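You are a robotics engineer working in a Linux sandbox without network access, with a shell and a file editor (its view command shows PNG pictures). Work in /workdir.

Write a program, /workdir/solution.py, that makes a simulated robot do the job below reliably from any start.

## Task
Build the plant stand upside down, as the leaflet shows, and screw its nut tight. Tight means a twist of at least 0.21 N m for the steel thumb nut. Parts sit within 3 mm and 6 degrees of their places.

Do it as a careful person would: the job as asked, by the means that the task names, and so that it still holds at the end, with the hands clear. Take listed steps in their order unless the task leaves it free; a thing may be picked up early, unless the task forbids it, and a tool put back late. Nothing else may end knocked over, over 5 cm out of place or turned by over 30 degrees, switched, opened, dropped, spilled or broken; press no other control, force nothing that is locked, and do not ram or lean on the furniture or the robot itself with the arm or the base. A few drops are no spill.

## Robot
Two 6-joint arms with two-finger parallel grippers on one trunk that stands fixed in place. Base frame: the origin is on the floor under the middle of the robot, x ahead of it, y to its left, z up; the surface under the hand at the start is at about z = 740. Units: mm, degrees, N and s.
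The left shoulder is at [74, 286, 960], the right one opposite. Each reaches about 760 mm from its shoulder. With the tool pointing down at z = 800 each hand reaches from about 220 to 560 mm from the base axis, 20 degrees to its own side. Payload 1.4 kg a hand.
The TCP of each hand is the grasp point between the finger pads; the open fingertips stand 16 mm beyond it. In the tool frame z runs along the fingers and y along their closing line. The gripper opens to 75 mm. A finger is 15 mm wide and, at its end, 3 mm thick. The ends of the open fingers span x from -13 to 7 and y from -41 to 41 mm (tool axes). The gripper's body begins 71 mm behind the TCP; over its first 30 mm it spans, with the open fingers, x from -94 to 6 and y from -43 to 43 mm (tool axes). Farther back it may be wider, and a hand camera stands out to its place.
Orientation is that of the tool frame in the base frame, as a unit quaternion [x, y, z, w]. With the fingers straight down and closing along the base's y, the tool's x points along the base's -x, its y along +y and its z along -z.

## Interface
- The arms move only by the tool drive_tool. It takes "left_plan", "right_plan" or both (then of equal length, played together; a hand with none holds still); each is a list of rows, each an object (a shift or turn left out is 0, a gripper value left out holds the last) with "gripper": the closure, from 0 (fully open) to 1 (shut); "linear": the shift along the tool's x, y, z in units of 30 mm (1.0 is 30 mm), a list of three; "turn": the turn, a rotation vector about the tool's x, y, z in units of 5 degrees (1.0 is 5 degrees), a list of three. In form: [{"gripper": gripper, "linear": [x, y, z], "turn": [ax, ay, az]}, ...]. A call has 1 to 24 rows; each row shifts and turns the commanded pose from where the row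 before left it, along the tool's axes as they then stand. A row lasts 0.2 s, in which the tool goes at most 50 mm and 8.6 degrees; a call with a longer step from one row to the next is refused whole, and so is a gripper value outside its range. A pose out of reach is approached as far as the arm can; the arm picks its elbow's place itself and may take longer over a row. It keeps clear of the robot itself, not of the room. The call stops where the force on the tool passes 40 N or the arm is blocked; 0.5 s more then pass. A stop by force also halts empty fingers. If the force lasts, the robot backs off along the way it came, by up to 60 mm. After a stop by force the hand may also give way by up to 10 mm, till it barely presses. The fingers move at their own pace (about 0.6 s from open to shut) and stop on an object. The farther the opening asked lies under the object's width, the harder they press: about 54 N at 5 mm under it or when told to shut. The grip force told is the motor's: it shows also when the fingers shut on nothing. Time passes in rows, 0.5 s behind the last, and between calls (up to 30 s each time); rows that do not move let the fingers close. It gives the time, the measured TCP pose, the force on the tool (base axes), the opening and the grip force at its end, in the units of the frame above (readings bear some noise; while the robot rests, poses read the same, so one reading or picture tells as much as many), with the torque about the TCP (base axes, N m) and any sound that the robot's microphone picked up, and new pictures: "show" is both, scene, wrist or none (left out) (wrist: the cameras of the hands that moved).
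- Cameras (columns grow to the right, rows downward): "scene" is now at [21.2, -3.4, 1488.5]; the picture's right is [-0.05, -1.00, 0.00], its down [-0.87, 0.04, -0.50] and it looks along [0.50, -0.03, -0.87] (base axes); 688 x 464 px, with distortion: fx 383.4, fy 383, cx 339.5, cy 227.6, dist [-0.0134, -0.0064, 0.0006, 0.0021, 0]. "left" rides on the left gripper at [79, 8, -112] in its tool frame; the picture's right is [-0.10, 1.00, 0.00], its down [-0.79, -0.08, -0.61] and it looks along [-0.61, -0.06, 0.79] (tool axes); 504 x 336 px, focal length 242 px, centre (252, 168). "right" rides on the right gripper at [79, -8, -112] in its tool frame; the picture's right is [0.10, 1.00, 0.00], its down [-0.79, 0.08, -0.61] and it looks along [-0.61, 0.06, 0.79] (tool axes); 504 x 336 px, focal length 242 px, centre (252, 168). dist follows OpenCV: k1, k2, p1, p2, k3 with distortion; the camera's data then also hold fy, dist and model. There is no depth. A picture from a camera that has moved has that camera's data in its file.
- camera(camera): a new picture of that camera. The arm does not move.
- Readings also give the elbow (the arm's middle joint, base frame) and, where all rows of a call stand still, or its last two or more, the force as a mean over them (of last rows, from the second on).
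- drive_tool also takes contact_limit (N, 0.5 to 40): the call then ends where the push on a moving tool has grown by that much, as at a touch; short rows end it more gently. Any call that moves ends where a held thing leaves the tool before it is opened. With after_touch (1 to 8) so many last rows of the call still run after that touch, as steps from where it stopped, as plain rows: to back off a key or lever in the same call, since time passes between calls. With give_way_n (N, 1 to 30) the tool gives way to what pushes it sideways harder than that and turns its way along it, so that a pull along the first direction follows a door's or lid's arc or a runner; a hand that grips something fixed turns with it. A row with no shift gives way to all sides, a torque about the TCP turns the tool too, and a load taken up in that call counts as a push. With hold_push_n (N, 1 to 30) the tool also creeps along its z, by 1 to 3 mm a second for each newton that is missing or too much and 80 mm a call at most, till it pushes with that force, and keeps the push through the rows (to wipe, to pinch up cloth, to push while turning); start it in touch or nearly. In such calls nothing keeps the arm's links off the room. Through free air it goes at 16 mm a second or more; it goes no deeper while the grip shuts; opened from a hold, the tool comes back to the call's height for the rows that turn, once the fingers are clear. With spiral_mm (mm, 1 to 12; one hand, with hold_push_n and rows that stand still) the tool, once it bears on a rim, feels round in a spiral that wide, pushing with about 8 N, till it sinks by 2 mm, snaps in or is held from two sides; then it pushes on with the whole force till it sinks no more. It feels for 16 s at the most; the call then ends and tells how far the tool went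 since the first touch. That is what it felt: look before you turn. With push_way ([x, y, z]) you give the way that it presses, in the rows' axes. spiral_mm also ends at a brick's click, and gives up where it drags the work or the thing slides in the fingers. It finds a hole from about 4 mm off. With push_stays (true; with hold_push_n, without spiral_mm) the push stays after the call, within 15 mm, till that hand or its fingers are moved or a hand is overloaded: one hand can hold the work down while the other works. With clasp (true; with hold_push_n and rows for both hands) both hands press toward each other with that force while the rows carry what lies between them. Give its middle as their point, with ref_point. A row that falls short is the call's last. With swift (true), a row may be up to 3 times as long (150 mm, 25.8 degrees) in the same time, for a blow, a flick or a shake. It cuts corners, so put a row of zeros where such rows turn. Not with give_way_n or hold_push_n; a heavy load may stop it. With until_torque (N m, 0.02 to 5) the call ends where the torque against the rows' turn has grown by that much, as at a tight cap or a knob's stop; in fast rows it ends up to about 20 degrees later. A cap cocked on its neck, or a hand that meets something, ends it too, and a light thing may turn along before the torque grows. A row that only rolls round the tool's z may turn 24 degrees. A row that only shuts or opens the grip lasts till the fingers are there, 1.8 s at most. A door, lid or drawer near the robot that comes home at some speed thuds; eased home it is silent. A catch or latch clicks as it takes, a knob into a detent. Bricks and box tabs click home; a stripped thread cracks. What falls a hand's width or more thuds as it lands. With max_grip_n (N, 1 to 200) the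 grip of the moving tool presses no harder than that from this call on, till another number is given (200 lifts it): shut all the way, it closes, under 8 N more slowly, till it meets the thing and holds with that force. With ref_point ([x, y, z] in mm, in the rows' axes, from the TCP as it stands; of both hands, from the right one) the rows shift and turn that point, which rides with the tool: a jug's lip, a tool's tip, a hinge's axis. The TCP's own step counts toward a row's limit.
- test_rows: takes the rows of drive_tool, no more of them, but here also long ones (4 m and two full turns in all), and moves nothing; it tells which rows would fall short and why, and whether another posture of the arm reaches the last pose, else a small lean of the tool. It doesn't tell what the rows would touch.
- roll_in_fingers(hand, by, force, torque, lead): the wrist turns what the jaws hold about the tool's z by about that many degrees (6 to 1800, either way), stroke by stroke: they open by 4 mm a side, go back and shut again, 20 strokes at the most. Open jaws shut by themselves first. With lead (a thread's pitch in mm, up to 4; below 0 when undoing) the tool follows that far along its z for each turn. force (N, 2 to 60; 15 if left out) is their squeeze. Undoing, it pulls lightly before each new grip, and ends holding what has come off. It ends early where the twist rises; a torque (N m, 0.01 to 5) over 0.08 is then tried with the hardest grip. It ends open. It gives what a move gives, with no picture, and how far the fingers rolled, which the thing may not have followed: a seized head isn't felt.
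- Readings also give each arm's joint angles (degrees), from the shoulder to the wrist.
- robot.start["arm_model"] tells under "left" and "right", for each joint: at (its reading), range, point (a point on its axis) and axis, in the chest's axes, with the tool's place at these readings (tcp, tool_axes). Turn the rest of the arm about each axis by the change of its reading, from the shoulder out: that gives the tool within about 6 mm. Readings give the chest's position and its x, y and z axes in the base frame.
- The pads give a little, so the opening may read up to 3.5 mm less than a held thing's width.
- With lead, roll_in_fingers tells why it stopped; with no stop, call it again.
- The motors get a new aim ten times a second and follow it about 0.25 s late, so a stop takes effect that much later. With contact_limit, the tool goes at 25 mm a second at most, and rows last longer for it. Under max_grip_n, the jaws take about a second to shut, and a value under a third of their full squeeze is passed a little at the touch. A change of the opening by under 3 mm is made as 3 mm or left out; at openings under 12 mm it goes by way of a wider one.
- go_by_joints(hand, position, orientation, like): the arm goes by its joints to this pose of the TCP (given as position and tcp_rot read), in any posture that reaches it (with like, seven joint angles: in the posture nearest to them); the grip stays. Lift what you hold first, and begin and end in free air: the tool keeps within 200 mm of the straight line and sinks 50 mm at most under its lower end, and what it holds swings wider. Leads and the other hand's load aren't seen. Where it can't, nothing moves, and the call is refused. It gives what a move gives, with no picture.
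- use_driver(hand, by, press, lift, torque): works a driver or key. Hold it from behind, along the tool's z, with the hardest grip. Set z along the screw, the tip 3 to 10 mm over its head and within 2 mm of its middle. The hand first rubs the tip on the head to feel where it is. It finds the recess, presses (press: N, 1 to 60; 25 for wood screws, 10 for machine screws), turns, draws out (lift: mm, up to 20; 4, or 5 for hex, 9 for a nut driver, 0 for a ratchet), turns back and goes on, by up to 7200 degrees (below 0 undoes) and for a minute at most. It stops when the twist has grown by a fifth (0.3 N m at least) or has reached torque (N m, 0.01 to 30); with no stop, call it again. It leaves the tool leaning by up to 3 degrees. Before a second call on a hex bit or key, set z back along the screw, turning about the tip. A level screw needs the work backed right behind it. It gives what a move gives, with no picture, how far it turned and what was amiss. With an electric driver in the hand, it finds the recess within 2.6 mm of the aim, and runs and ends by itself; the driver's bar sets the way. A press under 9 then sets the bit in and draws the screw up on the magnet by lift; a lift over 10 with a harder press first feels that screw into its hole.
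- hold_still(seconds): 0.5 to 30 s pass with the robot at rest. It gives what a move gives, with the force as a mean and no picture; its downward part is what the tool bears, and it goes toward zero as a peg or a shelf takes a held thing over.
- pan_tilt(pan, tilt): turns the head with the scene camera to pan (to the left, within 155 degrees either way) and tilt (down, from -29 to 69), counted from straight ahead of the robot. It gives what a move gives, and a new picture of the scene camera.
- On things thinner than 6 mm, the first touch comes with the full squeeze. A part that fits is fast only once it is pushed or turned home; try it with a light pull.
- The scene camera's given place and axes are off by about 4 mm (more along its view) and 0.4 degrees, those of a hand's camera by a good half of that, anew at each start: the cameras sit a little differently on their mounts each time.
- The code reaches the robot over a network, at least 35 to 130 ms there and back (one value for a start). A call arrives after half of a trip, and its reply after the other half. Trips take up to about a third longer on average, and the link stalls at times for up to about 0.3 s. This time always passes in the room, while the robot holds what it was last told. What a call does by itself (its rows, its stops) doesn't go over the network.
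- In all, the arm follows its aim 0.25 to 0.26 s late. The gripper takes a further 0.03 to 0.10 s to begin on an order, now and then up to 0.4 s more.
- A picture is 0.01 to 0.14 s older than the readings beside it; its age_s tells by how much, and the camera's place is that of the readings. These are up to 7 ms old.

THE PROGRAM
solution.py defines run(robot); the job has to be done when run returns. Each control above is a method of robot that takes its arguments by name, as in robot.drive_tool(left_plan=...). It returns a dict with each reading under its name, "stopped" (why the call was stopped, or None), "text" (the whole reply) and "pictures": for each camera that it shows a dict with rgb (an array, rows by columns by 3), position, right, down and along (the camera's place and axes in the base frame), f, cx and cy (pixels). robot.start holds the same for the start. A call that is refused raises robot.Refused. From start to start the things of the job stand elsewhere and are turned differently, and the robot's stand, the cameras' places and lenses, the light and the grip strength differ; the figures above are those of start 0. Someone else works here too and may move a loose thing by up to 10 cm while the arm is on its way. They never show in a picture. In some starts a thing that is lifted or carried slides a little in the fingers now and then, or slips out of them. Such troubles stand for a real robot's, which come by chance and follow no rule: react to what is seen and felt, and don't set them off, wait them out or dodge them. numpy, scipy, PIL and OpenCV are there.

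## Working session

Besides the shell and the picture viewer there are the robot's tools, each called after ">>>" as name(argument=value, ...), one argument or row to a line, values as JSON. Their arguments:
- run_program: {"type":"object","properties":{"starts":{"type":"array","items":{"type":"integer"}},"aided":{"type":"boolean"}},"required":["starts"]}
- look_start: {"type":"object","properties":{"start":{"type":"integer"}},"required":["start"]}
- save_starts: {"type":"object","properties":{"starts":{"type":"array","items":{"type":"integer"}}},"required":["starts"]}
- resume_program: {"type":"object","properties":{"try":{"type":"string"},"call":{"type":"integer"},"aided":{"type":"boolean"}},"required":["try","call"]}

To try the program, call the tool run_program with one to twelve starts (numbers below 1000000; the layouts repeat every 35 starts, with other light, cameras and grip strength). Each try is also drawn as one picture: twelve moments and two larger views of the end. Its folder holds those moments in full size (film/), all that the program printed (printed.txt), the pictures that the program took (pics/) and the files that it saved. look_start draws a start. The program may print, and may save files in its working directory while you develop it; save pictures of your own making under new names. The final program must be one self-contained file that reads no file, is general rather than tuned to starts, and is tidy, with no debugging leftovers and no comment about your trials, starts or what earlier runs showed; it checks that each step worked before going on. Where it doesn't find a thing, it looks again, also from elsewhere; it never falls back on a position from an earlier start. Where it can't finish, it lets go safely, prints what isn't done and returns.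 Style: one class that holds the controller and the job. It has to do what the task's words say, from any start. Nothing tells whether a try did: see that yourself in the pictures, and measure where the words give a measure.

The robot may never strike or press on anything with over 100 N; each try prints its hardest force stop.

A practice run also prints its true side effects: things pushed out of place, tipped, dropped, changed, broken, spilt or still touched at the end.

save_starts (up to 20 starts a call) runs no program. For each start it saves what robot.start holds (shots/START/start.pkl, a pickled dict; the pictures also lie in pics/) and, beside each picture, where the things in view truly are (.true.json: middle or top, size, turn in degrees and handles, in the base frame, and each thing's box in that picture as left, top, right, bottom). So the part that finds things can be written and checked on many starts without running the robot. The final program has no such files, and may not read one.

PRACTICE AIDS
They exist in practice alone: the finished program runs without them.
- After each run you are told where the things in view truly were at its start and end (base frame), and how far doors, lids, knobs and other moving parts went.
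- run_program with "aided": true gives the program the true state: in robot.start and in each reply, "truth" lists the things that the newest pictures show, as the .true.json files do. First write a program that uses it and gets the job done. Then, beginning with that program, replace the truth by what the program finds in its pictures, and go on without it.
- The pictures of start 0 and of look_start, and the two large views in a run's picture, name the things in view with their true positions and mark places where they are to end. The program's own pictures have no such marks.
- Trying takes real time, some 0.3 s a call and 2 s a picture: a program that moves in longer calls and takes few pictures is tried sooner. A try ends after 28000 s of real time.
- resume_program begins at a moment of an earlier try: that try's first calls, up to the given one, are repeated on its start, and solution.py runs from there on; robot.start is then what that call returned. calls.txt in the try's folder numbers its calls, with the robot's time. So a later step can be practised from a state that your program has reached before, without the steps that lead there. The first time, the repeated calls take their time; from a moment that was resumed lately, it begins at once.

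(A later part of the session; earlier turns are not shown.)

```bash
cd /workdir; cat lg.sh; grep -v "^   " runs/039_start265/log.txt | cut -c1-220 | tail -50; echo ======; grep -v "^   " runs/039_start257/log.txt | cut -c1-200 | tail -40
```

```text
#!/bin/bash
# lg.sh RUN [pattern]: short log
f=$(ls -d /workdir/runs/$1*|head -1)/log.txt
python3 - "$f" "${2:-}" <<'P'
import sys,re
for l in open(sys.argv[1]):
    l=l.rstrip()
    if ' look ' in l:
        h,_,rest=l.partition(' look '); keep=[w for w in rest.split() if not re.match(r'(board|rack|socket):',w)]
        l=h+' look '+' '.join(keep)
        if sys.argv[2]=='q' and 'MISSED' not in l: continue
    if sys.argv[2]=='q' and '    at ' in l: continue
    print(l[:200])
P
[43 142s] look left doubt 1.4 board:0.24/31/4 rack:0.49/144/4 WIDE-rack:0.66/151/9 top:0.16/90/0 WIDE-top:0.60/100/5 MISSED board
[43 142s] find cleat True [255.   -1.3 741.5] yaw 65 tilt 3 cleat:0.93/241/0
[48 154s] look right doubt 1.6 board:0.75/33/2 top:0.24/156/12 WIDE-top:0.53/168/8 pillar:0.43/147/20 WIDE-pillar:0.69/118/23 plate:0.90/75/28 WIDE-plate:0.90/74/3 
[48 154s] find cleat False cleat:0.95/297/53 WIDE-cleat:0.96/297/40
[50 162s] look scene  board:0.70/170/0 rack:0.63/274/4 socket:0.47/136/1 WIDE-socket:0.79/135/6 top:0.48/219/16 WIDE-top:0.70/221/10 cleat:0.80/115/1 pillar:0.34/152/2 WIDE-pillar:0.71/149/6 leg1:0.31/68/16 WIDE-leg1:0.3
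[52 166s] look left doubt 1.5 board:0.62/31/2 top:0.24/228/31 WIDE-top:0.51/223/20 MISSED leg4,leg1,top,leg2,leg3
[52 166s] find cleat True [257.6   0.9 741.6] yaw 64 tilt 2 cleat:0.95/281/0
[54 171s] look left doubt 1.1 board:0.29/49/1 rack:0.73/18/2 top:0.56/64/28 WIDE-top:0.61/68/5 MISSED leg4,board,leg1,leg2,leg3
[54 171s] find cleat True [256.9  -1.2 741.3] yaw 65 tilt 2 cleat:0.94/260/1
[54 171s] locate cleat True
[54 171s] shove cleat [256.9  -1.2 741.3]
[54 171s]  shoved False
[58 188s] look right doubt 0.8 board:0.75/82/1 top:0.38/137/7 WIDE-top:0.56/131/2 plate:0.93/63/5 MISSED leg4,leg1,leg2,leg3
[58 188s] find cleat True [257.3   7.8 753.1] yaw 65 tilt 0 cleat:0.95/316/0
[58 188s] locate cleat True
[58 188s] take cleat left lean 40 [48.4 -0.  19.8]
[62 201s] look left doubt 0.8 board:0.20/38/4 rack:0.76/130/3 top:0.47/195/21 WIDE-top:0.47/199/3 cleat:0.56/189/100 WIDE-cleat:0.40/194/16 leg1:0.69/99/2 leg2:0.69/52/3 leg3:0.69/46/1 leg4:0.84/44/4 MISSED board,cleat
[62 201s]  took False gap 69.9 
[64 206s] look scene  board:0.69/169/0 rack:0.61/274/1 socket:0.78/135/0 top:0.68/219/9 cleat:0.81/114/2 pillar:0.71/149/1 leg1:0.24/68/6 WIDE-leg1:0.34/72/5 leg2:0.21/66/4 WIDE-leg2:0.32/70/3 leg3:0.22/64/10 WIDE-leg3:0
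[66 211s] look left doubt 1.4 board:0.58/38/3 top:0.40/239/59 WIDE-top:0.47/245/18 MISSED leg4,top,leg1,leg2,leg3
[66 211s] find cleat True [258.2   0.2 742.1] yaw 65 tilt 2 cleat:0.95/282/0
[68 216s] look left doubt 1.0 board:0.30/51/2 rack:0.75/18/1 top:0.48/65/21 WIDE-top:0.62/68/2 MISSED board,leg4,leg1,leg2,leg3
[68 216s] find cleat True [257.6  -0.7 741.8] yaw 65 tilt 2 cleat:0.95/262/0
[68 216s] locate cleat True
[68 216s] shove cleat [257.6  -0.7 741.8]
[68 216s]  shoved False
[68 216s] PUT OFF the cleat cannot be grasped where it lies
[72 232s] look right doubt 0.9 board:0.76/85/0 top:0.43/243/0 WIDE-top:0.61/235/20 pillar:0.36/103/1 WIDE-pillar:0.76/109/28 MISSED leg4,leg1,leg2,leg3
[72 232s] find cleat True [259.2   9.6 750.9] yaw 65 tilt 4 cleat:0.96/274/0
[75 243s] look left doubt 0.7 board:0.67/56/8 rack:0.72/111/1 top:0.38/173/28 WIDE-top:0.62/177/15 leg1:0.60/45/1 MISSED leg4,leg2,leg3
[75 243s] find cleat True [258.3   1.  743.6] yaw 65 tilt 3 cleat:0.92/286/1
[75 243s] locate cleat True
[75 243s] shove cleat [258.3   1.  743.6]
[75 243s]  shoved False
[77 249s] look left doubt 0.6 board:0.68/57/0 rack:0.71/120/0 top:0.64/171/7 leg1:0.62/38/1 MISSED leg4,leg2,leg3
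[77 249s] find cleat True [258.3   0.7 743.5] yaw 65 tilt 3 cleat:0.92/298/0
[79 254s] look left doubt 0.9 board:0.67/77/5 top:0.63/305/29 WIDE-top:0.63/308/20 MISSED leg4,leg2,leg3
[79 254s] find cleat True [258.9   0.9 744.2] yaw 65 tilt 2 cleat:0.98/198/0
[79 254s] locate cleat True
[79 254s] shove cleat [258.9   0.9 744.2]
[79 254s]  shoved False
[81 260s] look left doubt 0.6 board:0.67/72/1 top:0.64/297/6 MISSED leg4,leg2,leg3
[81 260s] find cleat True [258.8   1.1 744.4] yaw 65 tilt 2 cleat:0.99/198/0
[84 266s] look left doubt 0.6 board:0.63/53/4 rack:0.67/135/1 top:0.63/268/14 leg1:0.54/30/1 MISSED leg4,leg2,leg3
[84 266s] find cleat True [258.2   0.9 744.5] yaw 65 tilt 2 cleat:0.93/282/0
[84 266s] locate cleat True
[84 266s] shove cleat [258.2   0.9 744.5]
[84 266s]  shoved False
[84 266s] STOPPED the cleat cannot be grasped where it lies
[85 275s] END []
======
[440 589s] find plate True [630.2 195.6 752.5] yaw 2 tilt 0 plate:0.94/100/0
[440 589s] locate plate True
[442 593s] look scene  board:0.72/144/0 rack:0.85/301/0 socket:0.84/126/0 top:0.65/142/0 cleat:0.93/72/0 pillar:0.84/96/0 leg1:0.84/72/0 leg2:0.82/49/0 leg3:0.88/64/0 leg4:0.88/76/0 plate:0.89/34/0 nu
[444 599s] look left doubt 0.4 board:0.88/26/0 socket:0.92/114/1 plate:0.90/117/1 
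[444 599s] find nut False 
[446 604s] look scene  board:0.72/144/0 rack:0.85/301/0 socket:0.83/126/0 top:0.65/141/0 cleat:0.93/72/0 pillar:0.85/96/0 leg1:0.84/72/0 leg2:0.83/49/0 leg3:0.89/63/0 leg4:0.87/76/0 plate:0.89/34/0 nu
[448 609s] look left doubt 0.4 board:0.93/34/1 socket:0.92/195/1 plate:0.94/109/1 
[448 609s] find nut False 
[450 613s] look scene  board:0.72/144/0 rack:0.85/301/0 socket:0.83/126/0 top:0.66/142/0 cleat:0.92/72/0 pillar:0.85/94/0 leg1:0.85/72/0 leg2:0.83/49/0 leg3:0.89/63/0 leg4:0.87/76/0 plate:0.89/34/0 nu
[452 618s] look left doubt 0.4 board:0.94/54/0 socket:0.90/98/2 plate:0.96/95/3 
[452 618s] find nut True [625.5 197.8 755.6] yaw 2 tilt 1 nut:0.57/63/1
[454 621s] look left doubt 0.4 board:0.95/42/1 socket:0.83/225/1 plate:0.90/84/1 
[454 621s] find nut True [628.2 202.7 741.5] yaw -2 tilt 10 nut:0.63/21/0
[454 621s] locate nut True
[454 621s] shove plate [630.2 195.6 752.6]
[454 621s]  shoved False
[454 621s] PUT OFF the plate cannot be grasped where it lies
[456 626s] look left doubt 0.6 board:0.97/36/1 socket:0.89/121/2 nut:0.28/26/1 
[456 626s] find plate True [630.1 195.3 752.7] yaw 3 tilt 0 plate:0.88/153/0
[458 630s] look left doubt 0.6 board:0.96/54/0 socket:0.83/19/1 nut:0.50/24/2 
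[458 630s] find plate True [630.6 194.8 752.6] yaw 3 tilt 0 plate:0.96/136/0
[458 630s] locate plate True
[458 630s] shove plate [630.6 194.8 752.6]
[458 630s]  shoved False
[460 636s] look left doubt 0.7 board:0.86/30/0 top:0.74/83/0 cleat:0.89/50/3 pillar:0.90/38/0 nut:0.15/25/0 
[460 636s] find plate True [630.6 194.3 752. ] yaw 3 tilt 0 plate:0.90/146/0
[462 640s] look left doubt 0.5 board:0.94/54/0 socket:0.90/219/2 nut:0.32/22/2 
[462 640s] find plate True [630.7 195.7 752.3] yaw -0 tilt 0 plate:0.94/136/1
[462 640s] locate plate True
[462 640s] shove plate [630.7 195.7 752.3]
[462 640s]  shoved False
[464 645s] look left doubt 0.4 board:0.96/31/0 socket:0.88/331/0 nut:0.35/24/0 
[464 645s] find plate True [630.  195.4 752.9] yaw 1 tilt 0 plate:0.92/149/0
[466 650s] look left doubt 0.4 board:0.80/29/0 socket:0.91/28/0 top:0.73/75/1 nut:0.29/25/0 
[466 650s] find plate True [630.1 195.2 753.1] yaw 2 tilt 0 plate:0.88/147/0
[466 650s] locate plate True
[466 650s] shove plate [630.1 195.2 753.1]
[466 650s]  shoved False
[466 650s] STOPPED the plate cannot be grasped where it lies
[467 658s] END ['cleat', 'pillar', 'leg1', 'leg2', 'leg3', 'leg4']
```

```bash
cd /workdir; cat p/70_planning.py p/37_grasps.py; cat w1.py lib.py
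```

```text
    # ------------------------------------------------------------ choosing grasps and places

    def strain(self, hand, tools):
        """What it costs to pass through the tool poses along the last axis but two: more near the joints' ends."""
        q = self.joints_to(hand, tools)
        room, elbow = joint_room(q).min(-1), q[..., 2].min(-1)
        return np.where(room > (1 if self.held(hand) else 3), 2.5 * ramp(room, 16, 3) ** 2 + 2 * ramp(elbow, 75, 30) ** 2, np.inf)

    def cramp(self, hand, tools, opening, solids, with_arm=True):
        """What it costs to have the hand at these poses: more near solids.

        A grasp that is planned has to leave room for the millimetres by which it will be off once it is made.
        """
        points, spare = hand_skin(hand, opening), 0 if self.held(hand) else 2
        tips, rest = points[points[:, 2] > -5], points[points[:, 2] <= -5]
        if distance(apply(tools, tips).reshape(-1, 3), solids, 5).min() < spare - 1.7:
            return np.inf
        if with_arm:
            room = self.clearance(hand, self.joints_to(hand, tools), rest, solids).min()
        else:
            room = distance(apply(tools, rest).reshape(-1, 3), solids, 12).min()
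        return 2 * ramp(room, 12, 3) ** 2 if room > spare + 1 else np.inf

    def free_seats(self, name):
        """The poses on its parent that a part may still take."""
        _, seats, _ = SEATS[kind_of(name)]
        taken = [self.local[leg][:3, 3] for leg in LEGS if leg in self.fitted and name in LEGS]
        return np.array([seat for seat in seats if all(np.linalg.norm(seat[:3, 3] - at) > 15 for at in taken)])

    def ways_in(self, name, seats=None, above=0):
        """For given seats, or else all free ones: poses of a part from over the stand down to a height above that seat."""
        parent, _, depth = SEATS[kind_of(name)]
        lifts = shift(z=np.linspace(depth + 15, above, 4))
        return self.pose(parent) @ lifts @ (self.free_seats(name) if seats is None else seats)[:, None]

    def choose_seat(self, name, seat=None):
        """The seat that a held part can best be led to, and how far over it the hand has to stop.

        None if there is no such seat, or if the part is not held any more.
        """
        hand, seats = self.parent.get(name), self.free_seats(name) if seat is None else seat[None]
        if hand in SIDE and self.holding(hand):
            for above in range(0, LET_GO_BY[kind_of(name)] + 1, 6):
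                choice = self.choose(name, self.ways_in(name, seats, above))
                if choice:
                    return seats[choice[4]], above
        return None

    def choose(self, name, ways, limit=np.inf, known_picks=None, known_ways=None, among=None):
        """The best way to take a part and lead it along one of several ways, each a row of its poses.

        Gives the cost, hand, grasp, width and number of the way, or None if nothing is cheaper than the limit.
        Calls may share what is known about cramped grasps: where the part lies, and along their ways.
        """
        kind = kind_of(name)
        riders = self.riders(name)
        stand = [] if kind == 'top' else [other for other in self.riders('top') if other not in riders]
        known_picks, known_ways = ({} if known is None else known for known in (known_picks, known_ways))
        best = None
        for hand in [self.parent[name]] if self.parent[name] in SIDE else self.free_hands():
            holding = self.held(hand) == name
            grasps, widths, costs = among or GRASPS[kind]
            if holding:
                grasps, widths, costs = inv(self.local[name])[None], np.array([self.opening(hand)]), np.zeros(1)
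            at = self.pose(name) @ grasps
            picks = np.stack([backed_off(at, 45), backed_off(at, 20), at, shift(z=50 * (kind != 'top')) @ at], 1)
            if hand not in known_picks:
                known_picks[hand] = (costs, np.zeros(1)) if holding else (
                    costs + self.strain(hand, picks) + self.mistrust(hand, at), np.where(self.grounded(at, widths), np.inf, np.nan))
            costs, at_pick = known_picks[hand]
            at_stand = known_ways.setdefault(hand, np.full((len(grasps), len(ways)), np.nan))
            usable = np.flatnonzero(costs + np.nan_to_num(at_pick) + np.nan_to_num(at_stand).min(1) < limit)
            tools = ways[None] @ grasps[usable, None, None]
            totals = costs[usable, None] + self.strain(hand, tools)
            totals[self.grounded(tools[:, :, -1], widths[usable, None])] = np.inf
            around = self.obstacles(hand, riders + stand, False)
            checks = 0
            for i, way in zip(*np.unravel_index(np.argsort(totals, None), totals.shape)):
                cost, grasp, width = totals[i, way], usable[i], widths[usable[i]]
                if cost >= limit or checks > 1200:
                    break
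                if at_pick[grasp] == np.inf:
                    continue
                checks += 1
                passed = np.r_[tools[i, way], backed_off(tools[i, way, -1:], 30)]
                if np.isnan(at_stand[grasp, way]):
                    at_stand[grasp, way] = self.cramp(hand, passed, width + 12, self.solids(stand), False)
                if np.isnan(at_pick[grasp]) and cost + at_stand[grasp, way] < limit:
                    beside = around + self.solids(riders[1:] + stand)
                    at_pick[grasp] = self.cramp(hand, picks[grasp, :3], opening_for(kind, width), beside + self.solids([name]))
                    if at_pick[grasp] < np.inf == self.cramp(hand, picks[grasp, 2:3], width, beside, False):
                        at_pick[grasp] = np.inf
                cost += at_stand[grasp, way] + at_pick[grasp]
                if cost < limit:
                    cost += self.cramp(hand, passed, width + 12, around)
                if cost < limit:
                    limit, best = cost, (cost, hand, grasps[grasp], width, way)
        return best

    def grounded(self, tools, widths):
        """A quick test: at which tool poses a fingertip, the palm or the camera would be in the table."""
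        upward, above = tools[..., 2, :3], tools[..., 2, 3] - self.pose('board')[2, 3] + BOARD_THICKNESS
        tips = 14 * upward[..., 2] - np.abs(upward[..., 1]) * widths / 2
        body = -57 * upward[..., 2] - 43 * np.abs(upward[..., 1]) - 94 * upward[..., 0]
        return above + np.minimum(np.minimum(tips, body), upward @ (85, 0, -125)) < -3

    def mistrust(self, hand, tools, width=1):
        """What it costs to go near the tool poses at which a hand has failed."""
        result = np.zeros(len(tools))
        for T in self.failed[hand]:
            apart = inv(T) @ tools
            result += 2 * np.exp(-(np.linalg.norm(apart[:, :3, 3], axis=1) / 30 + angle_of(apart) / 20) / width)
        return result

    def spots(self, name, cost):
        """Free places on the board for a part, each with what it costs: the cheapest first, well apart."""
        x, y = grid(np.arange(-130, 131, 10.0), np.arange(-370, 371, 10.0))
        board = self.pose('board')
        places = apply(board, np.c_[x, y, 0 * x])
        radius = np.linalg.norm((SKIN[kind_of(name)] - MIDDLE[kind_of(name)]) * [1, 1, name != 'top'], axis=1).max()
        solids = self.solids(set(self.local) - {'board', *self.riders(name), *self.riders('left'), *self.riders('right')})
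        room = np.min([distance(places + z * UP, solids + TRUNK, 250) for z in (3, 100, 150)], 0) - radius
        inside = np.minimum(160 - np.abs(x), 400 - np.abs(y))
        costs = cost(places) + 1.5 * ramp(room, 60, 10) ** 2 + ramp(inside, 90, 50) ** 2
        chosen = []
        for i in np.argsort(costs):
            if room[i] > 10 and inside[i] >= 50 and all(np.linalg.norm(places[i] - place) > 35 for _, place in chosen):
                chosen.append((costs[i], places[i]))
        return chosen

    def choose_stand_move(self, name, limit):
        """Where to carry the stand so that a part can be fitted at a cost under a limit: that cost and pose, or None."""
        local, now = self.local['top'], self.pose('top')

        def cost(places):
            reach = {hand: np.linalg.norm((places - shoulder(hand)[:3, 3])[:, :2], axis=1) for hand in SIDE}
            return (ramp(reach['right'], 400, 560) * 3) ** 2 / 2 + ramp(reach['left'], 430, 650) * 1.5 + (
                ramp(np.minimum(*reach.values()), 340, 240) * 2 + np.linalg.norm(places - now[:3, 3], axis=1) / 400)

        best, known = None, ({}, {})
        stay = (cost(now[None, :3, 3])[0], now[:3, 3])
        for place_cost, place in [stay] + self.spots('top', cost)[:8]:
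            for spin in sorted(np.arange(-165, 181, 15), key=abs):
                extra = 0.5 * place_cost + abs(spin) / 400
                if extra >= limit:
                    break
                target = shift(*(place - now[:3, 3])) @ now @ rz(spin)
                self.local['top'] = inv(self.pose('board')) @ target
                fitting = self.choose(name, self.ways_in(name), limit - extra, *known)
                self.local['top'] = local
                way = self.stand_way(target) if fitting else None
                if way is not None:
                    carrying = self.choose('top', way[None, ::max(len(way) // 4, 1)], limit=3 * (limit - extra - fitting[0]))
                    if carrying:
                        limit = extra + fitting[0] + carrying[0] / 3
                        best = (limit, target)
        return best

    def stand_way(self, target):
        """Poses of the stand on its way to a target, low over the board. None if something is in the way."""
        now = self.pose('top')
        solids = self.solids(set(self.local) - {'board', *self.riders('top'), *self.riders('left'), *self.riders('right')})
        for lift in (7, 30):
            way = shift(z=lift) @ np.r_[now[None], between(now, target, 20, 6)]
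            room = distance(apply(way, self.carried('top')).reshape(-1, 3), solids + TRUNK, 10).reshape(len(way), -1).min(1)
            if room.min() > min(8, room[0] - 1):
                return way
        return None

    def plan(self, name, limit=12):
        """What it costs to fit a part from where it is, and where the stand goes first (None if it stays)."""
        choice = self.choose(name, self.ways_in(name), limit)
        staying = (choice[0] if choice else np.inf, None)
        if staying[0] <= EASY[kind_of(name)]:
            return staying
        return self.choose_stand_move(name, min(staying[0] - 0.4, limit)) or staying

    def handy_spots(self, name):
        """Free places for a part, the best first: in easy reach, and not far from where it is."""
        def cost(places):
            reach = np.min([np.linalg.norm((places - shoulder(hand)[:3, 3])[:, :2], axis=1) for hand in SIDE], 0)
            return np.abs(reach - 360) / 100 + np.linalg.norm(places - self.pose(name)[:3, 3], axis=1) / 400

        return [place for _, place in self.spots(name, cost)]

    def choose_rest(self, name, limit):
        """Where to set a part down so that it can then be fitted at a cost under a limit. None if nowhere.

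        A rest from which it cannot be fitted counts as a step on the way: the more upright, the better.
        """
        kind, parent, local = kind_of(name), self.parent[name], self.local[name]
        best, known_picks = None, {}
        for place in self.handy_spots(name)[:4]:
            for rest, releases, extra in SET_DOWNS[kind]:
                for yaw in self.rng.permutation(np.arange(0, 360, 30)):
                    targets = shift(*place) @ rz(yaw) @ releases
                    carrying = self.choose(name, way_down(targets), 3 * (limit - extra), known_picks)
                    if carrying:
                        spent = extra + carrying[0] / 3
                        self.parent[name], self.local[name] = 'board', inv(self.pose('board')) @ shift(*place) @ rz(yaw) @ rest
                        total = spent + min(self.plan(name, min(limit - spent, 12))[0], 16 + tilt(rest) / 15)
                        self.parent[name], self.local[name] = parent, local
                        if total < limit:
                            limit, best = total - 0.2, targets[carrying[4]]
        return best

    def choose_touchdown(self, name):
        """Where a held part can be brought down to the board leaning as it does. None if nowhere."""
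        resting = set_on_ground(kind_of(name), frame(self.pose(name)[:3, :3]))
        targets = np.array([shift(*place) @ rz(yaw) @ resting for place in self.handy_spots(name)[:8] for yaw in (0, -45, 45)])
        choice = self.choose(name, way_down(targets)) if len(targets) else None
        return choice and targets[choice[4]]

    def choose_shove(self, name):
        """How to shove a part toward a freer place in easier reach: the hand and its first and last pose, or None."""
        pose, middle = self.pose(name), self.middle(name)
        points = apply(pose, SKIN[kind_of(name)])
        solids = self.solids(set(self.local) - {name}) + TRUNK
        bearing, lean = grid(np.arange(0, 360, 30), [0, 15, 30, 45])
        best, limit = None, 20
        for way in rz(np.arange(0, 360, 20))[:, :3, 0]:
            if min(distance(points + 3 * UP + mm * way, solids).min() for mm in (15, 30, 45, 60)) < 0:
                continue
            end, behind = middle + 50 * way, ((points - middle) @ way).min() - 22
            cost = (min(np.linalg.norm((end - shoulder(hand)[:3, 3])[:2]) for hand in SIDE) / 30 - 10
                    - distance(end[None] + 50 * UP, solids, 45)[0] / 10 + self.rng.uniform(0, 0.5))
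            tools = shift(*(middle + behind * way)[:2], points[:, 2].min()) @ pinch(0, 3, bearing, lean)
            stroke = shift(*(40 - behind) * way)
            choice = self.choose(name, np.array([[pose, stroke @ pose]]), limit - cost,
                                 among=gathered([(inv(pose) @ tools, 0, lean / 30)]))
            if choice:
                limit, best = cost + choice[0], (choice[1], pose @ choice[2], stroke @ pose @ choice[2])
        return best
# ---------------------------------------------------------------- grasps and seats

def pinch(x, lowest, bearing, lean):
    """Tool poses on a part: the pads' ends are centred over x, the lowest corner of a fingertip is at a height,
    and the fingers lean toward a bearing, with the camera behind them."""
    angle = np.radians(lean)
    drop = 6 * np.cos(angle) + np.maximum(7 * np.sin(angle), -9 * np.sin(angle))
    return shift(x, 0, lowest + drop) @ rz(bearing) @ ry(-lean) @ DOWN @ shift(z=-10)


def across(z, bearing, lean, short):
    """Tool poses that close across a part's axis at a height, with the grasp point so far short of that axis."""
    return shift(z=z) @ rz(bearing) @ ry(-lean) @ DOWN @ shift(3, 0, -short)


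def grasps_of(kind):
    """Families of ways to hold a kind of part: tool poses in its frame, the width held, and what each way costs."""
    around = np.arange(0, 360, 15)
    if kind == 'top':
        lowest, bearing, lean = grid([150, 159], around, np.arange(0, 51, 10))
        return [(pinch(0, lowest, bearing, lean), 7.6, lean / 60 + (lowest - 150) / 6)]
    if kind == 'cleat':
        x, bearing, lean = grid(np.arange(-54, 55, 6), [0, 180], np.arange(-30, 46, 5))
        flat = pinch(x, 3, bearing, lean), 44, np.abs(x) / 25 + np.abs(lean) / 60
        x, bearing, lean = grid([-30, 0, 30], [0, 180], [-20, 0, 20, 40])
        return flat, (inv(RESTS[kind][1][0]) @ pinch(x, 28, bearing, lean), 18, 4 + np.abs(x) / 25)
    if kind == 'pillar':
        bearing, lean = grid(around[::3], np.r_[-110:-59:10, 0:111:5])
        by_head = across(101, bearing, lean, 4), np.where(bearing % 90, 51, 48), np.abs(np.abs(lean) - 35) / 50
        z, bearing, lean = np.c_[grid([63], around, np.r_[-130:-69:10, 110:131:10]),
                                 grid([19], around, np.r_[-130:-59:10, 70:131:10])]
        return by_head, (across(z, bearing, lean, 6), 39, np.abs(np.abs(lean) - 35) / 50 + (101 - z) / 25)
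    if kind == 'leg':
        x, depth, lean = grid([19, 23, 27, 32, 37], [38, 33, 28, 23], [10, 14, 18, 22, 26, 30])
        by_faces = (pinch(x, np.interp(x, *np.transpose(LEG_UPPER)) - depth, 0, lean), 14,
                    (38 - depth) / 25 + ramp(x, 28, 48) + np.abs(lean - 18) / 20)
        slope, bearing = grid(np.r_[-20:111:10, 170:261:15], [0, 180])
        by_knee = shift(27, 0, 27) @ ry(-slope) @ pinch(0, -6, bearing, 0), 14, 4
        side, bearing, lean = grid([90, -90], [0, 180], np.arange(-40, 61, 10))
        by_edges = [(shift(x, 0, z) @ ry(-slope) @ rx(side) @ pinch(0, -4.5, bearing, lean), width, cost + np.abs(lean) / 60)
                    for x, z, slope, width, cost in ((15, 21.3, 7, 36.5, 4), (44.5, 46, 59, 22.5, 4), (55, 66.4, 63, 19.6, 5))]
        return by_faces, by_knee, *by_edges
    if kind == 'plate':
        bearing, lean = grid(around, np.arange(0, 46, 5))
        by_boss = pinch(0, 4, bearing, lean), 20.9, lean / 25
        bearing, lean = grid(around[::2], [40, 45, 50])
        return by_boss, (inv(RESTS[kind][1][0]) @ pinch(0, 2, bearing, lean), 60, 4)
    lowest, bearing, lean = grid([3.5, 6.5, 9.5], around, np.arange(0, 46, 5))
    from_above = pinch(0, lowest, bearing, lean), 29.6, lean / 30 + (lowest - 3.5) / 4
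    bearing, lean = grid(around, [-90, -75, -60, 60, 75, 90])
    on_its_side = across(10, bearing, lean, 8), 29.6, 4
    bearing, lean = grid(around[::2], [35, 45, 50])
    return from_above, on_its_side, (inv(RESTS[kind][2][0]) @ pinch(0, 2.5, bearing, lean), 29.6, 4)


def gathered(families):
    """Families of grasps as three arrays: all their poses, widths and costs."""
    columns = zip(*[(poses, *np.broadcast_arrays(width, costs, poses[:, 0, 0])[:2]) for poses, width, costs in families])
    return tuple(np.concatenate(column) for column in columns)


GRASPS = {kind: gathered(grasps_of(kind)) for kind in RESTS}
ROUND = ('top', 'plate', 'nut')

# Where each part belongs: on which part, in which poses, and how far above these it first meets the stand.
SEATS = {
    'cleat': ('top', shift(z=15.8) @ rz(np.array([0, 180])), ROD_TIP - 15.8),
    'pillar': ('top', shift(z=17.9) @ rz(np.arange(0, 360, 90)), ROD_TIP - 17.9),
    'leg': ('pillar', rz(np.arange(0, 360, 90)) @ shift(25.0, 0, 87.2), 39.8),
    'plate': ('top', shift(z=144.9) @ rz(np.arange(0, 360, 15)), ROD_TIP - 144.9),
    'nut': ('top', shift(z=164.4) @ rz(np.arange(0, 360, 15)), ROD_TIP - 164.4),
}
LEG_SAG = shift(-0.5, 0, -0.3) @ ry(2.2)  # how a leg hangs in the play of its slot
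NUT_HOME = shift(z=156.9)  # The nut's seat is where its thread begins; from there it is screwed down to here.
TWIST = 0.34  # N m: what the nut is tightened to, with room for the reading's error


def backed_off(tools, mm):
    """Tool poses drawn back from a grasp, half along the fingers and half upward."""
    return shift(*np.moveaxis(mm * unit(UP - tools[..., :3, 2]), -1, 0)) @ tools


def way_down(targets):
    """The ways, from above, to where a part may be set down."""
    return shift(z=np.array([40, 0])) @ np.reshape(targets, (-1, 1, 4, 4))


def set_downs(kind):
    """The rests that a part may be set down to, the poses in which it is let go for that, and what it costs.

    A flat part cannot be turned over in one grasp: it is let go steeply, to topple the right way up.
    """
    spins = rz(np.arange(0, 360, {'cleat': 180, 'pillar': 45}.get(kind, 30)))
    rests = [rest for rest, _ in RESTS[kind] if tilt(rest) < 135]
    ways = [(rest, [set_on_ground(kind, rest @ spin) for spin in spins] if rest[2, 2] < 0.5 and kind != 'leg' else [rest], 0)
            for rest in rests]
    if kind in ('cleat', 'leg', 'plate'):
        lean, lift = (62, 42) if kind == 'plate' else (50, 0)
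        steep = spins @ rx(lean) @ inv(spins) @ rests[0]
        ways.append((rests[0], [shift(z=lift) @ set_on_ground(kind, pose) for pose in steep], 3))
    return ways


SET_DOWNS = {kind: set_downs(kind) for kind in SEATS}


def opening_for(kind, width):
    return min(width + (20 if kind == 'leg' else 26), FULL_OPENING)


GATES = {kind: 13.2 if kind == 'cleat' else depth for kind, (_, _, depth) in SEATS.items()}
WATCHED = {'cleat': [(48, 0, 18), (-48, 0, 18), (0, 0, 18)], 'pillar': [(0, 0, 0), (0, 0, 25), (0, 0, -10)],
           'leg': [(-6, 0, 0), (-6, 0, 30), (-24, 0, 0), (30, 0, 15)], 'plate': [(0, 0, 0), (0, 0, -20)],
           'nut': [(0, 0, 0), (0, 0, -10)]}
LET_GO_BY = {'cleat': 6, 'pillar': 6, 'leg': 24, 'plate': 6, 'nut': 0}  # how far over its seat, if it has to be
EASY = {'cleat': 3.0, 'pillar': 1.3, 'leg': 1.5, 'plate': 1.6, 'nut': 1.2}


def level(T):
    return shift(T[0, 3], T[1, 3]) @ rz(heading(T))


from r2 import *
def table(b,name='pillar'):
    for h in SIDE:
        g,w,c=GRASPS[kind_of(name)]; T=b.pose(name); at=T@g
        picks=np.stack([backed_off(at,45),backed_off(at,20),at,shift(z=50)@at],1)
        st=b.strain(h,picks)
        for i in np.flatnonzero((np.abs(at[:,2,1])<.3)&(at[:,2,2]<-.4)&np.isfinite(st)):
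            op=opening_for(kind_of(name),w[i]); P=apply(picks[i,:3],hand_skin(h,op)).reshape(-1,3)
            d={n:round(float(distance(P,b.solids([n]),20).min()),1) for n in b.local}
            d['table']=round(float(distance(P,moved_solids(b.pose('board'),[TABLE]),20).min()),1);d['back']=round(float(distance(P,moved_solids(b.pose('board'),BACKDROP),20).min()),1)
            q=b.joints_to(h,picks[i])
            cl=b.clearance(h,q,np.zeros((1,3))+[0,0,-100],b.obstacles(h,[name],False)).min()
            print(h,i,'z',round(g[i][2,3]),'lean',round(180-tilt(g[i])),'tilt',round(180-tilt(at[i])),'st %.1f'%st[i],'room %.0f'%joint_room(q).min(),'arm %.0f'%cl,{k:v for k,v in d.items() if v<6},b.cramp(h,picks[i,:3],op,b.obstacles(h,[],False)))
if __name__=='__main__':
  for run,n in (('035_start117',118),('035_start108',93)):
    ks=sorted(int(f[:-4]) for f in os.listdir(f'runs/{run}/pk')); n=min(k for k in ks if k>=n)
    b,p=load(run,n); b.failed={h:[] for h in SIDE}
    print(run); table(b)
import os,glob,pickle,sys,time,json
exec(''.join(open(f).read() for f in sorted(glob.glob('/workdir/p/[1-8]*.py'))))
from mont import mont,lab
np.set_printoptions(precision=2,suppress=True,linewidth=170)
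def draw(pic,outs,box_=None,k=2,gamma=.8):
    x0,y0,x1,y1=box_ or (0,0,*pic['rgb'].shape[1::-1])
    im=pic['rgb'][y0:y1,x0:x1,::-1].astype(np.float32)/255
    im=(np.clip(cv2.resize(im,None,fx=k,fy=k,interpolation=cv2.INTER_CUBIC),0,1)**gamma*255).astype(np.uint8).copy()
    for uv in outs:
        for u,v in uv: cv2.circle(im,(int((u-x0+.5)*k*16-8),int((v-y0+.5)*k*16-8)),10 if k<3 else 16,(255,0,255),-1,cv2.LINE_AA,4)
    return im
def start(i): return pickle.load(open(f'/workdir/shots/{i}/start.pkl','rb'))
def overlay(b,pic,box_=None,k=2,gamma=.8,text=''):
    v=inv(b.eye(pic['camera'])); im=draw(pic,[outline(pic,MESH[kind_of(n)],v@b.pose(n),b.screen(pic,[n]),3 if k>1.5 else 5)['pixels'] for n in b.local],box_,k,gamma)
    return lab(im,text)
class Fake:
    def __init__(s,st): s.start=st
def ideal(i):
    """A builder that knows layout i from the truth."""
    from g2 import true_world
    W=true_world(i); b=StandBuilder(Fake(start(i%35))); z=spread(.1,.1); b.covariance*=1e-4
    b.put('board',None,W['board'],z)
    for n,l in HOLDERS.items(): b.put(n,'board',l,z)
    for l in LEGS: b.put(l,'rack',IN_RACK[l],z)
    for n in('top','cleat','pillar','plate','nut'):
        if n not in W: W[n]=W['board']@shift(0,350,0)
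        T=W[n]
        if n=='pillar' and W.get('pillar_tilt',0)>45: T=T@shift(z=63.5)@rz(90)@ry(W['pillar_tilt'])@shift(z=-63.5); T=shift(z=(752 if apply(T,[0,0,63.5])[2]>768 else 740)-apply(T,SKIN[n])[:,2].min())@T
        b.put(n,'board',inv(W['board'])@T,z)
    return b
def describe(b,n,c):
    if c is None: return f'{n}:NONE'
    G=c[2]; return f"{n}:{c[0]:.1f}{c[1][0]},lean{180-tilt(G):.0f}"+(f',x{G[0,3]:.0f}' if n=='cleat' else '')
def load(run,n,st=None):
    """builder and picture at call n of a run"""
    d=glob.glob(f'/workdir/runs/{run}*')[0]; b=StandBuilder(Fake(start(0)))
    if isinstance(n,str): b.__dict__.update(pickle.load(open(f'{d}/st/{n}.pkl','rb'))[1]); return b
    s,p=pickle.load(open(f'{d}/pk/{n:03d}.pkl','rb')); b.__dict__.update(s); p.pop('robot',0); return b,p
```

```bash
cd /workdir; grep -v "^   " runs/039_start265/log.txt | cut -c1-330 | head -32; echo ======; grep -n "nut" runs/039_start257/log.txt | sed -E 's/(board|rack|socket|top|cleat|pillar|leg[1-4]):[0-9.\/]+ ?//g' | cut -c1-160 | head -50
```

```text
[0 0s] look scene  board:0.60/123/1 rack:0.68/247/0 socket:0.79/40/1 leg1:0.52/28/0 leg3:0.51/48/0 WIDE-leg3:0.50/49/0 leg4:0.41/28/0 
[0 0s] find top True [427.4 -40.1 751.8] yaw 90 tilt 0 top:0.70/153/0
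[3 8s] look scene  board:0.73/176/2 rack:0.75/274/1 socket:0.81/137/1 leg1:0.61/69/1 leg2:0.51/68/1 WIDE-leg2:0.51/68/0 leg3:0.47/65/0 WIDE-leg3:0.46/65/0 leg4:0.48/64/1 WIDE-leg4:0.49/62/0 
[3 8s] find top True [430.2 -41.5 752.5] yaw 90 tilt 0 top:0.72/221/0
[3 8s] find cleat True [259.2   5.9 752.6] yaw 65 tilt 1 cleat:0.81/115/2
[3 8s] find pillar True [398.4 200.9 762.7] yaw 153 tilt 85 pillar:0.69/138/0
[3 8s] find plate True [522.6 130.8 752.4] yaw 1 tilt 0 plate:0.89/55/0
[3 8s] find nut True [485.4 325.9 752.4] yaw 1 tilt 0 nut:0.89/23/0
[5 15s] look left doubt 1.6 board:0.68/78/1 socket:0.85/180/4 top:0.65/229/29 WIDE-top:0.64/230/11 pillar:0.78/182/32 WIDE-pillar:0.79/181/19 plate:0.90/79/1 nut:0.87/29/9 
[7 20s] look left doubt 1.0 board:0.52/48/3 rack:0.55/70/21 socket:0.62/58/28 WIDE-socket:0.76/58/2 top:0.62/269/22 cleat:0.61/101/11 pillar:0.76/254/42 WIDE-pillar:0.79/253/18 leg1:0.49/60/3 WIDE-leg1:0.64/56/4 leg2:0.54/39/1 leg3:0.50/33/0 leg4:0.75/34/11 plate:0.76/89/9 
[9 25s] look left doubt 5.3  
[12 32s] look right doubt 1.0 board:0.86/57/0 rack:0.83/342/1 socket:0.86/103/12 top:0.71/222/8 cleat:0.94/117/25 WIDE-cleat:0.95/116/0 pillar:0.36/147/1 WIDE-pillar:0.47/117/4 leg1:0.83/113/15 leg2:0.78/118/1 leg3:0.72/119/3 leg4:0.59/102/3 plate:0.88/32/2 nut:0.81/16/1 MISSED pillar
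[14 35s] look right doubt 0.9 board:0.81/53/1 rack:0.78/343/3 top:0.76/192/42 WIDE-top:0.79/191/5 leg1:0.70/136/27 WIDE-leg1:0.72/137/3 leg2:0.68/125/2 leg3:0.64/105/0 leg4:0.74/69/7 MISSED pillar
[16 40s] look right doubt 0.7 board:0.84/59/1 rack:0.76/198/0 socket:0.83/75/3 top:0.73/226/20 cleat:0.89/84/2 pillar:0.37/38/6 leg1:0.79/138/3 leg2:0.76/154/1 leg3:0.73/132/7 leg4:0.57/21/6 plate:0.81/44/1 MISSED pillar
[18 45s] look scene  board:0.69/167/2 rack:0.75/276/0 socket:0.78/138/13 top:0.70/221/5 cleat:0.82/115/4 pillar:0.34/150/0 WIDE-pillar:0.69/150/5 leg1:0.60/68/0 leg2:0.51/67/0 WIDE-leg2:0.50/69/0 leg3:0.47/64/0 WIDE-leg3:0.48/64/0 leg4:0.47/63/0 WIDE-leg4:0.47/63/0 plate:0.90/55/0 nut:0.85/23/1 
[20 48s] look left doubt 2.7 board:0.17/42/1 rack:0.44/70/7 WIDE-rack:0.77/62/18 socket:0.24/126/7 WIDE-socket:0.26/132/5 top:0.14/85/6 WIDE-top:0.67/97/9 cleat:0.28/113/12 WIDE-cleat:0.66/106/28 leg1:0.68/23/3 plate:0.31/52/1 WIDE-plate:0.36/43/1 nut:0.27/50/1 WIDE-nut:0.28/51/0 MISSED board,plate,socket,nut
[20 48s] find pillar True [386.1 191.6 755.4] yaw -134 tilt 88 pillar:0.79/291/0
[22 54s] SLID socket left [  3.3 -18.4 -10.3   0.2   0.9   3.5]
[22 54s] look left doubt 2.6 board:0.29/52/3 socket:0.38/98/21 socket:0.81/169/33 WIDE-socket:0.82/169/29 plate:0.14/46/1 WIDE-plate:0.17/49/1 MISSED board,plate,nut
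[22 54s] find pillar True [384.1 194.7 756.7] yaw -149 tilt 88 pillar:0.85/333/0
[22 54s] locate pillar True
[24 76s] look scene  board:0.71/165/1 rack:0.74/277/12 socket:0.31/138/4 WIDE-socket:0.47/137/5 top:0.69/221/32 WIDE-top:0.70/221/2 cleat:0.81/114/39 WIDE-cleat:0.84/114/5 pillar:0.31/151/1 WIDE-pillar:0.46/151/2 leg1:0.58/68/1 leg2:0.50/67/0 WIDE-leg2:0.51/70/0 leg3:0.45/64/0 WIDE-leg3:0.46/67/0 leg4:0.44/63/0 WIDE-leg4:0.45/63
[24 76s] find pillar True [396.9 202.6 765.2] yaw 155 tilt 86 pillar:0.68/139/0
[26 82s] look left doubt 2.8 board:0.23/57/1 top:0.35/167/17 WIDE-top:0.50/164/7 MISSED board,socket,top
[26 82s] find plate False plate:0.80/163/58 WIDE-plate:0.83/161/62
[28 94s] SLID socket scene [12.6 12.  -2.1  0.5  0.1 -0.9]
[28 94s] look scene  board:0.70/170/0 rack:0.75/276/0 socket:0.31/130/3 socket:0.79/135/1 top:0.71/221/0 cleat:0.86/114/3 pillar:0.71/151/0 leg1:0.59/68/0 leg2:0.51/67/0 WIDE-leg2:0.52/70/0 leg3:0.46/64/0 WIDE-leg3:0.46/67/0 leg4:0.47/63/0 WIDE-leg4:0.48/63/0 plate:0.90/55/6 nut:0.86/23/0 
[30 106s] look left doubt 2.1 board:0.20/30/1 socket:0.24/149/1 WIDE-socket:0.85/178/39 pillar:0.21/118/4 WIDE-pillar:0.72/118/23 
[30 106s] find plate True [517.3 131.7 740.5] yaw -2 tilt 2 plate:0.82/155/1
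[32 109s] look left doubt 1.8 board:0.64/57/6 socket:0.40/261/15 WIDE-socket:0.75/259/100 top:0.09/68/1 WIDE-top:0.13/87/3 pillar:0.20/17/0 nut:0.29/41/0 WIDE-nut:0.39/41/4 MISSED socket,nut,top
[32 109s] find plate True [517.3 129.8 747.4] yaw -2 tilt 3 plate:0.84/132/24
[32 109s] locate plate True
======
8:[3 7s] find nut True [631.2 200.9 752.8] yaw 1 tilt 0 nut:0.63/15/0
9:[5 13s] look left doubt 1.3 nut:0.60/27/2 
10:[7 19s] look left doubt 0.8 nut:0.52/37/0 
14:[16 38s] look right doubt 0.6 nut:0.54/18/0 
15:[18 42s] look scene  WIDE-nut:0.66/15/0 
17:[19 42s] look scene  WIDE-nut:0.67/15/0 
19:[20 42s] look scene  WIDE-nut:0.66/15/0 
21:[22 46s] look left doubt 0.9 nut:0.65/23/1 
23:[24 48s] look left doubt 0.5 nut:0.63/22/1 
25:[27 55s] look right doubt 0.5 nut:0.53/13/0 
31:[34 65s] look left doubt 0.9 nut:0.53/18/0 
33:[36 68s] look left doubt 0.5 WIDE-nut:0.51/31/1 
35:[38 72s] look scene  WIDE-nut:0.64/15/0 
42:[42 81s] look left doubt 0.5 nut:0.43/27/2 
72:[100 151s] look left doubt 0.6 nut:0.31/59/2 WIDE-nut:0.41/56/3 MISSED nut
74:[102 158s] look left doubt 0.5 nut:0.47/55/1 WIDE-nut:0.47/51/3 
88:[128 196s] look left doubt 0.5 nut:0.41/45/9 WIDE-nut:0.57/42/1 
89:[130 197s] look left doubt 0.5 nut:0.49/41/4 WIDE-nut:0.66/35/1 
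94:[139 212s] look right doubt 0.6 nut:0.45/27/1 
98:[143 214s] look right doubt 0.5 nut:0.48/26/1 
105:[155 225s] look right doubt 0.5 nut:0.48/26/0 
122:[175 251s] look right doubt 0.3 nut:0.49/18/1 
127:[185 266s] look right doubt 0.6 nut:0.49/34/1 
128:[189 274s] look left doubt 0.5 nut:0.56/20/0 
131:[192 275s] look right doubt 0.5 nut:0.53/36/0 
132:[193 275s] look left doubt 0.5 nut:0.53/20/0 
139:[210 288s] look right doubt 0.5 nut:0.51/35/0 
140:[211 288s] look left doubt 0.5 nut:0.50/21/0 
154:[230 316s] look right doubt 0.4 nut:0.31/13/0 
168:[254 341s] look right doubt 0.4 nut:0.50/18/5 
177:[268 359s] look right doubt 0.5 nut:0.41/19/3 
181:[272 366s] look right doubt 0.4 nut:0.56/16/5 
189:[289 380s] look right doubt 0.4 nut:0.45/35/3 
198:[296 398s] look left doubt 0.5 nut:0.35/33/6 MISSED nut
199:[298 399s] look left doubt 0.4 nut:0.48/35/2 
210:[326 446s] look left doubt 0.5 nut:0.50/26/0 
214:[330 447s] look left doubt 0.5 nut:0.53/26/0 
224:[352 462s] look left doubt 0.5 nut:0.50/26/0 
227:[357 474s] look right doubt 0.5 nut:0.48/29/1 
233:[362 483s] look right doubt 0.6 nut:0.56/14/0 
235:[373 499s] look right doubt 0.6 nut:0.40/32/3 MISSED nut
238:[375 502s] look right doubt 0.4 MISSED nut
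239:[377 504s] look right doubt 0.3 MISSED nut
241:[385 512s] look right doubt 0.4 MISSED nut
243:[388 519s] look right doubt 0.6 nut:0.45/32/1 
244:[391 525s] look left doubt 0.5 nut:0.62/27/1 
247:[394 527s] look right doubt 0.4 nut:0.45/34/1 
248:[395 527s] look left doubt 0.4 nut:0.55/27/0 
258:[418 546s] look right doubt 0.5 nut:0.50/31/2 
259:[419 546s] look left doubt 0.4 nut:0.60/28/0 
```

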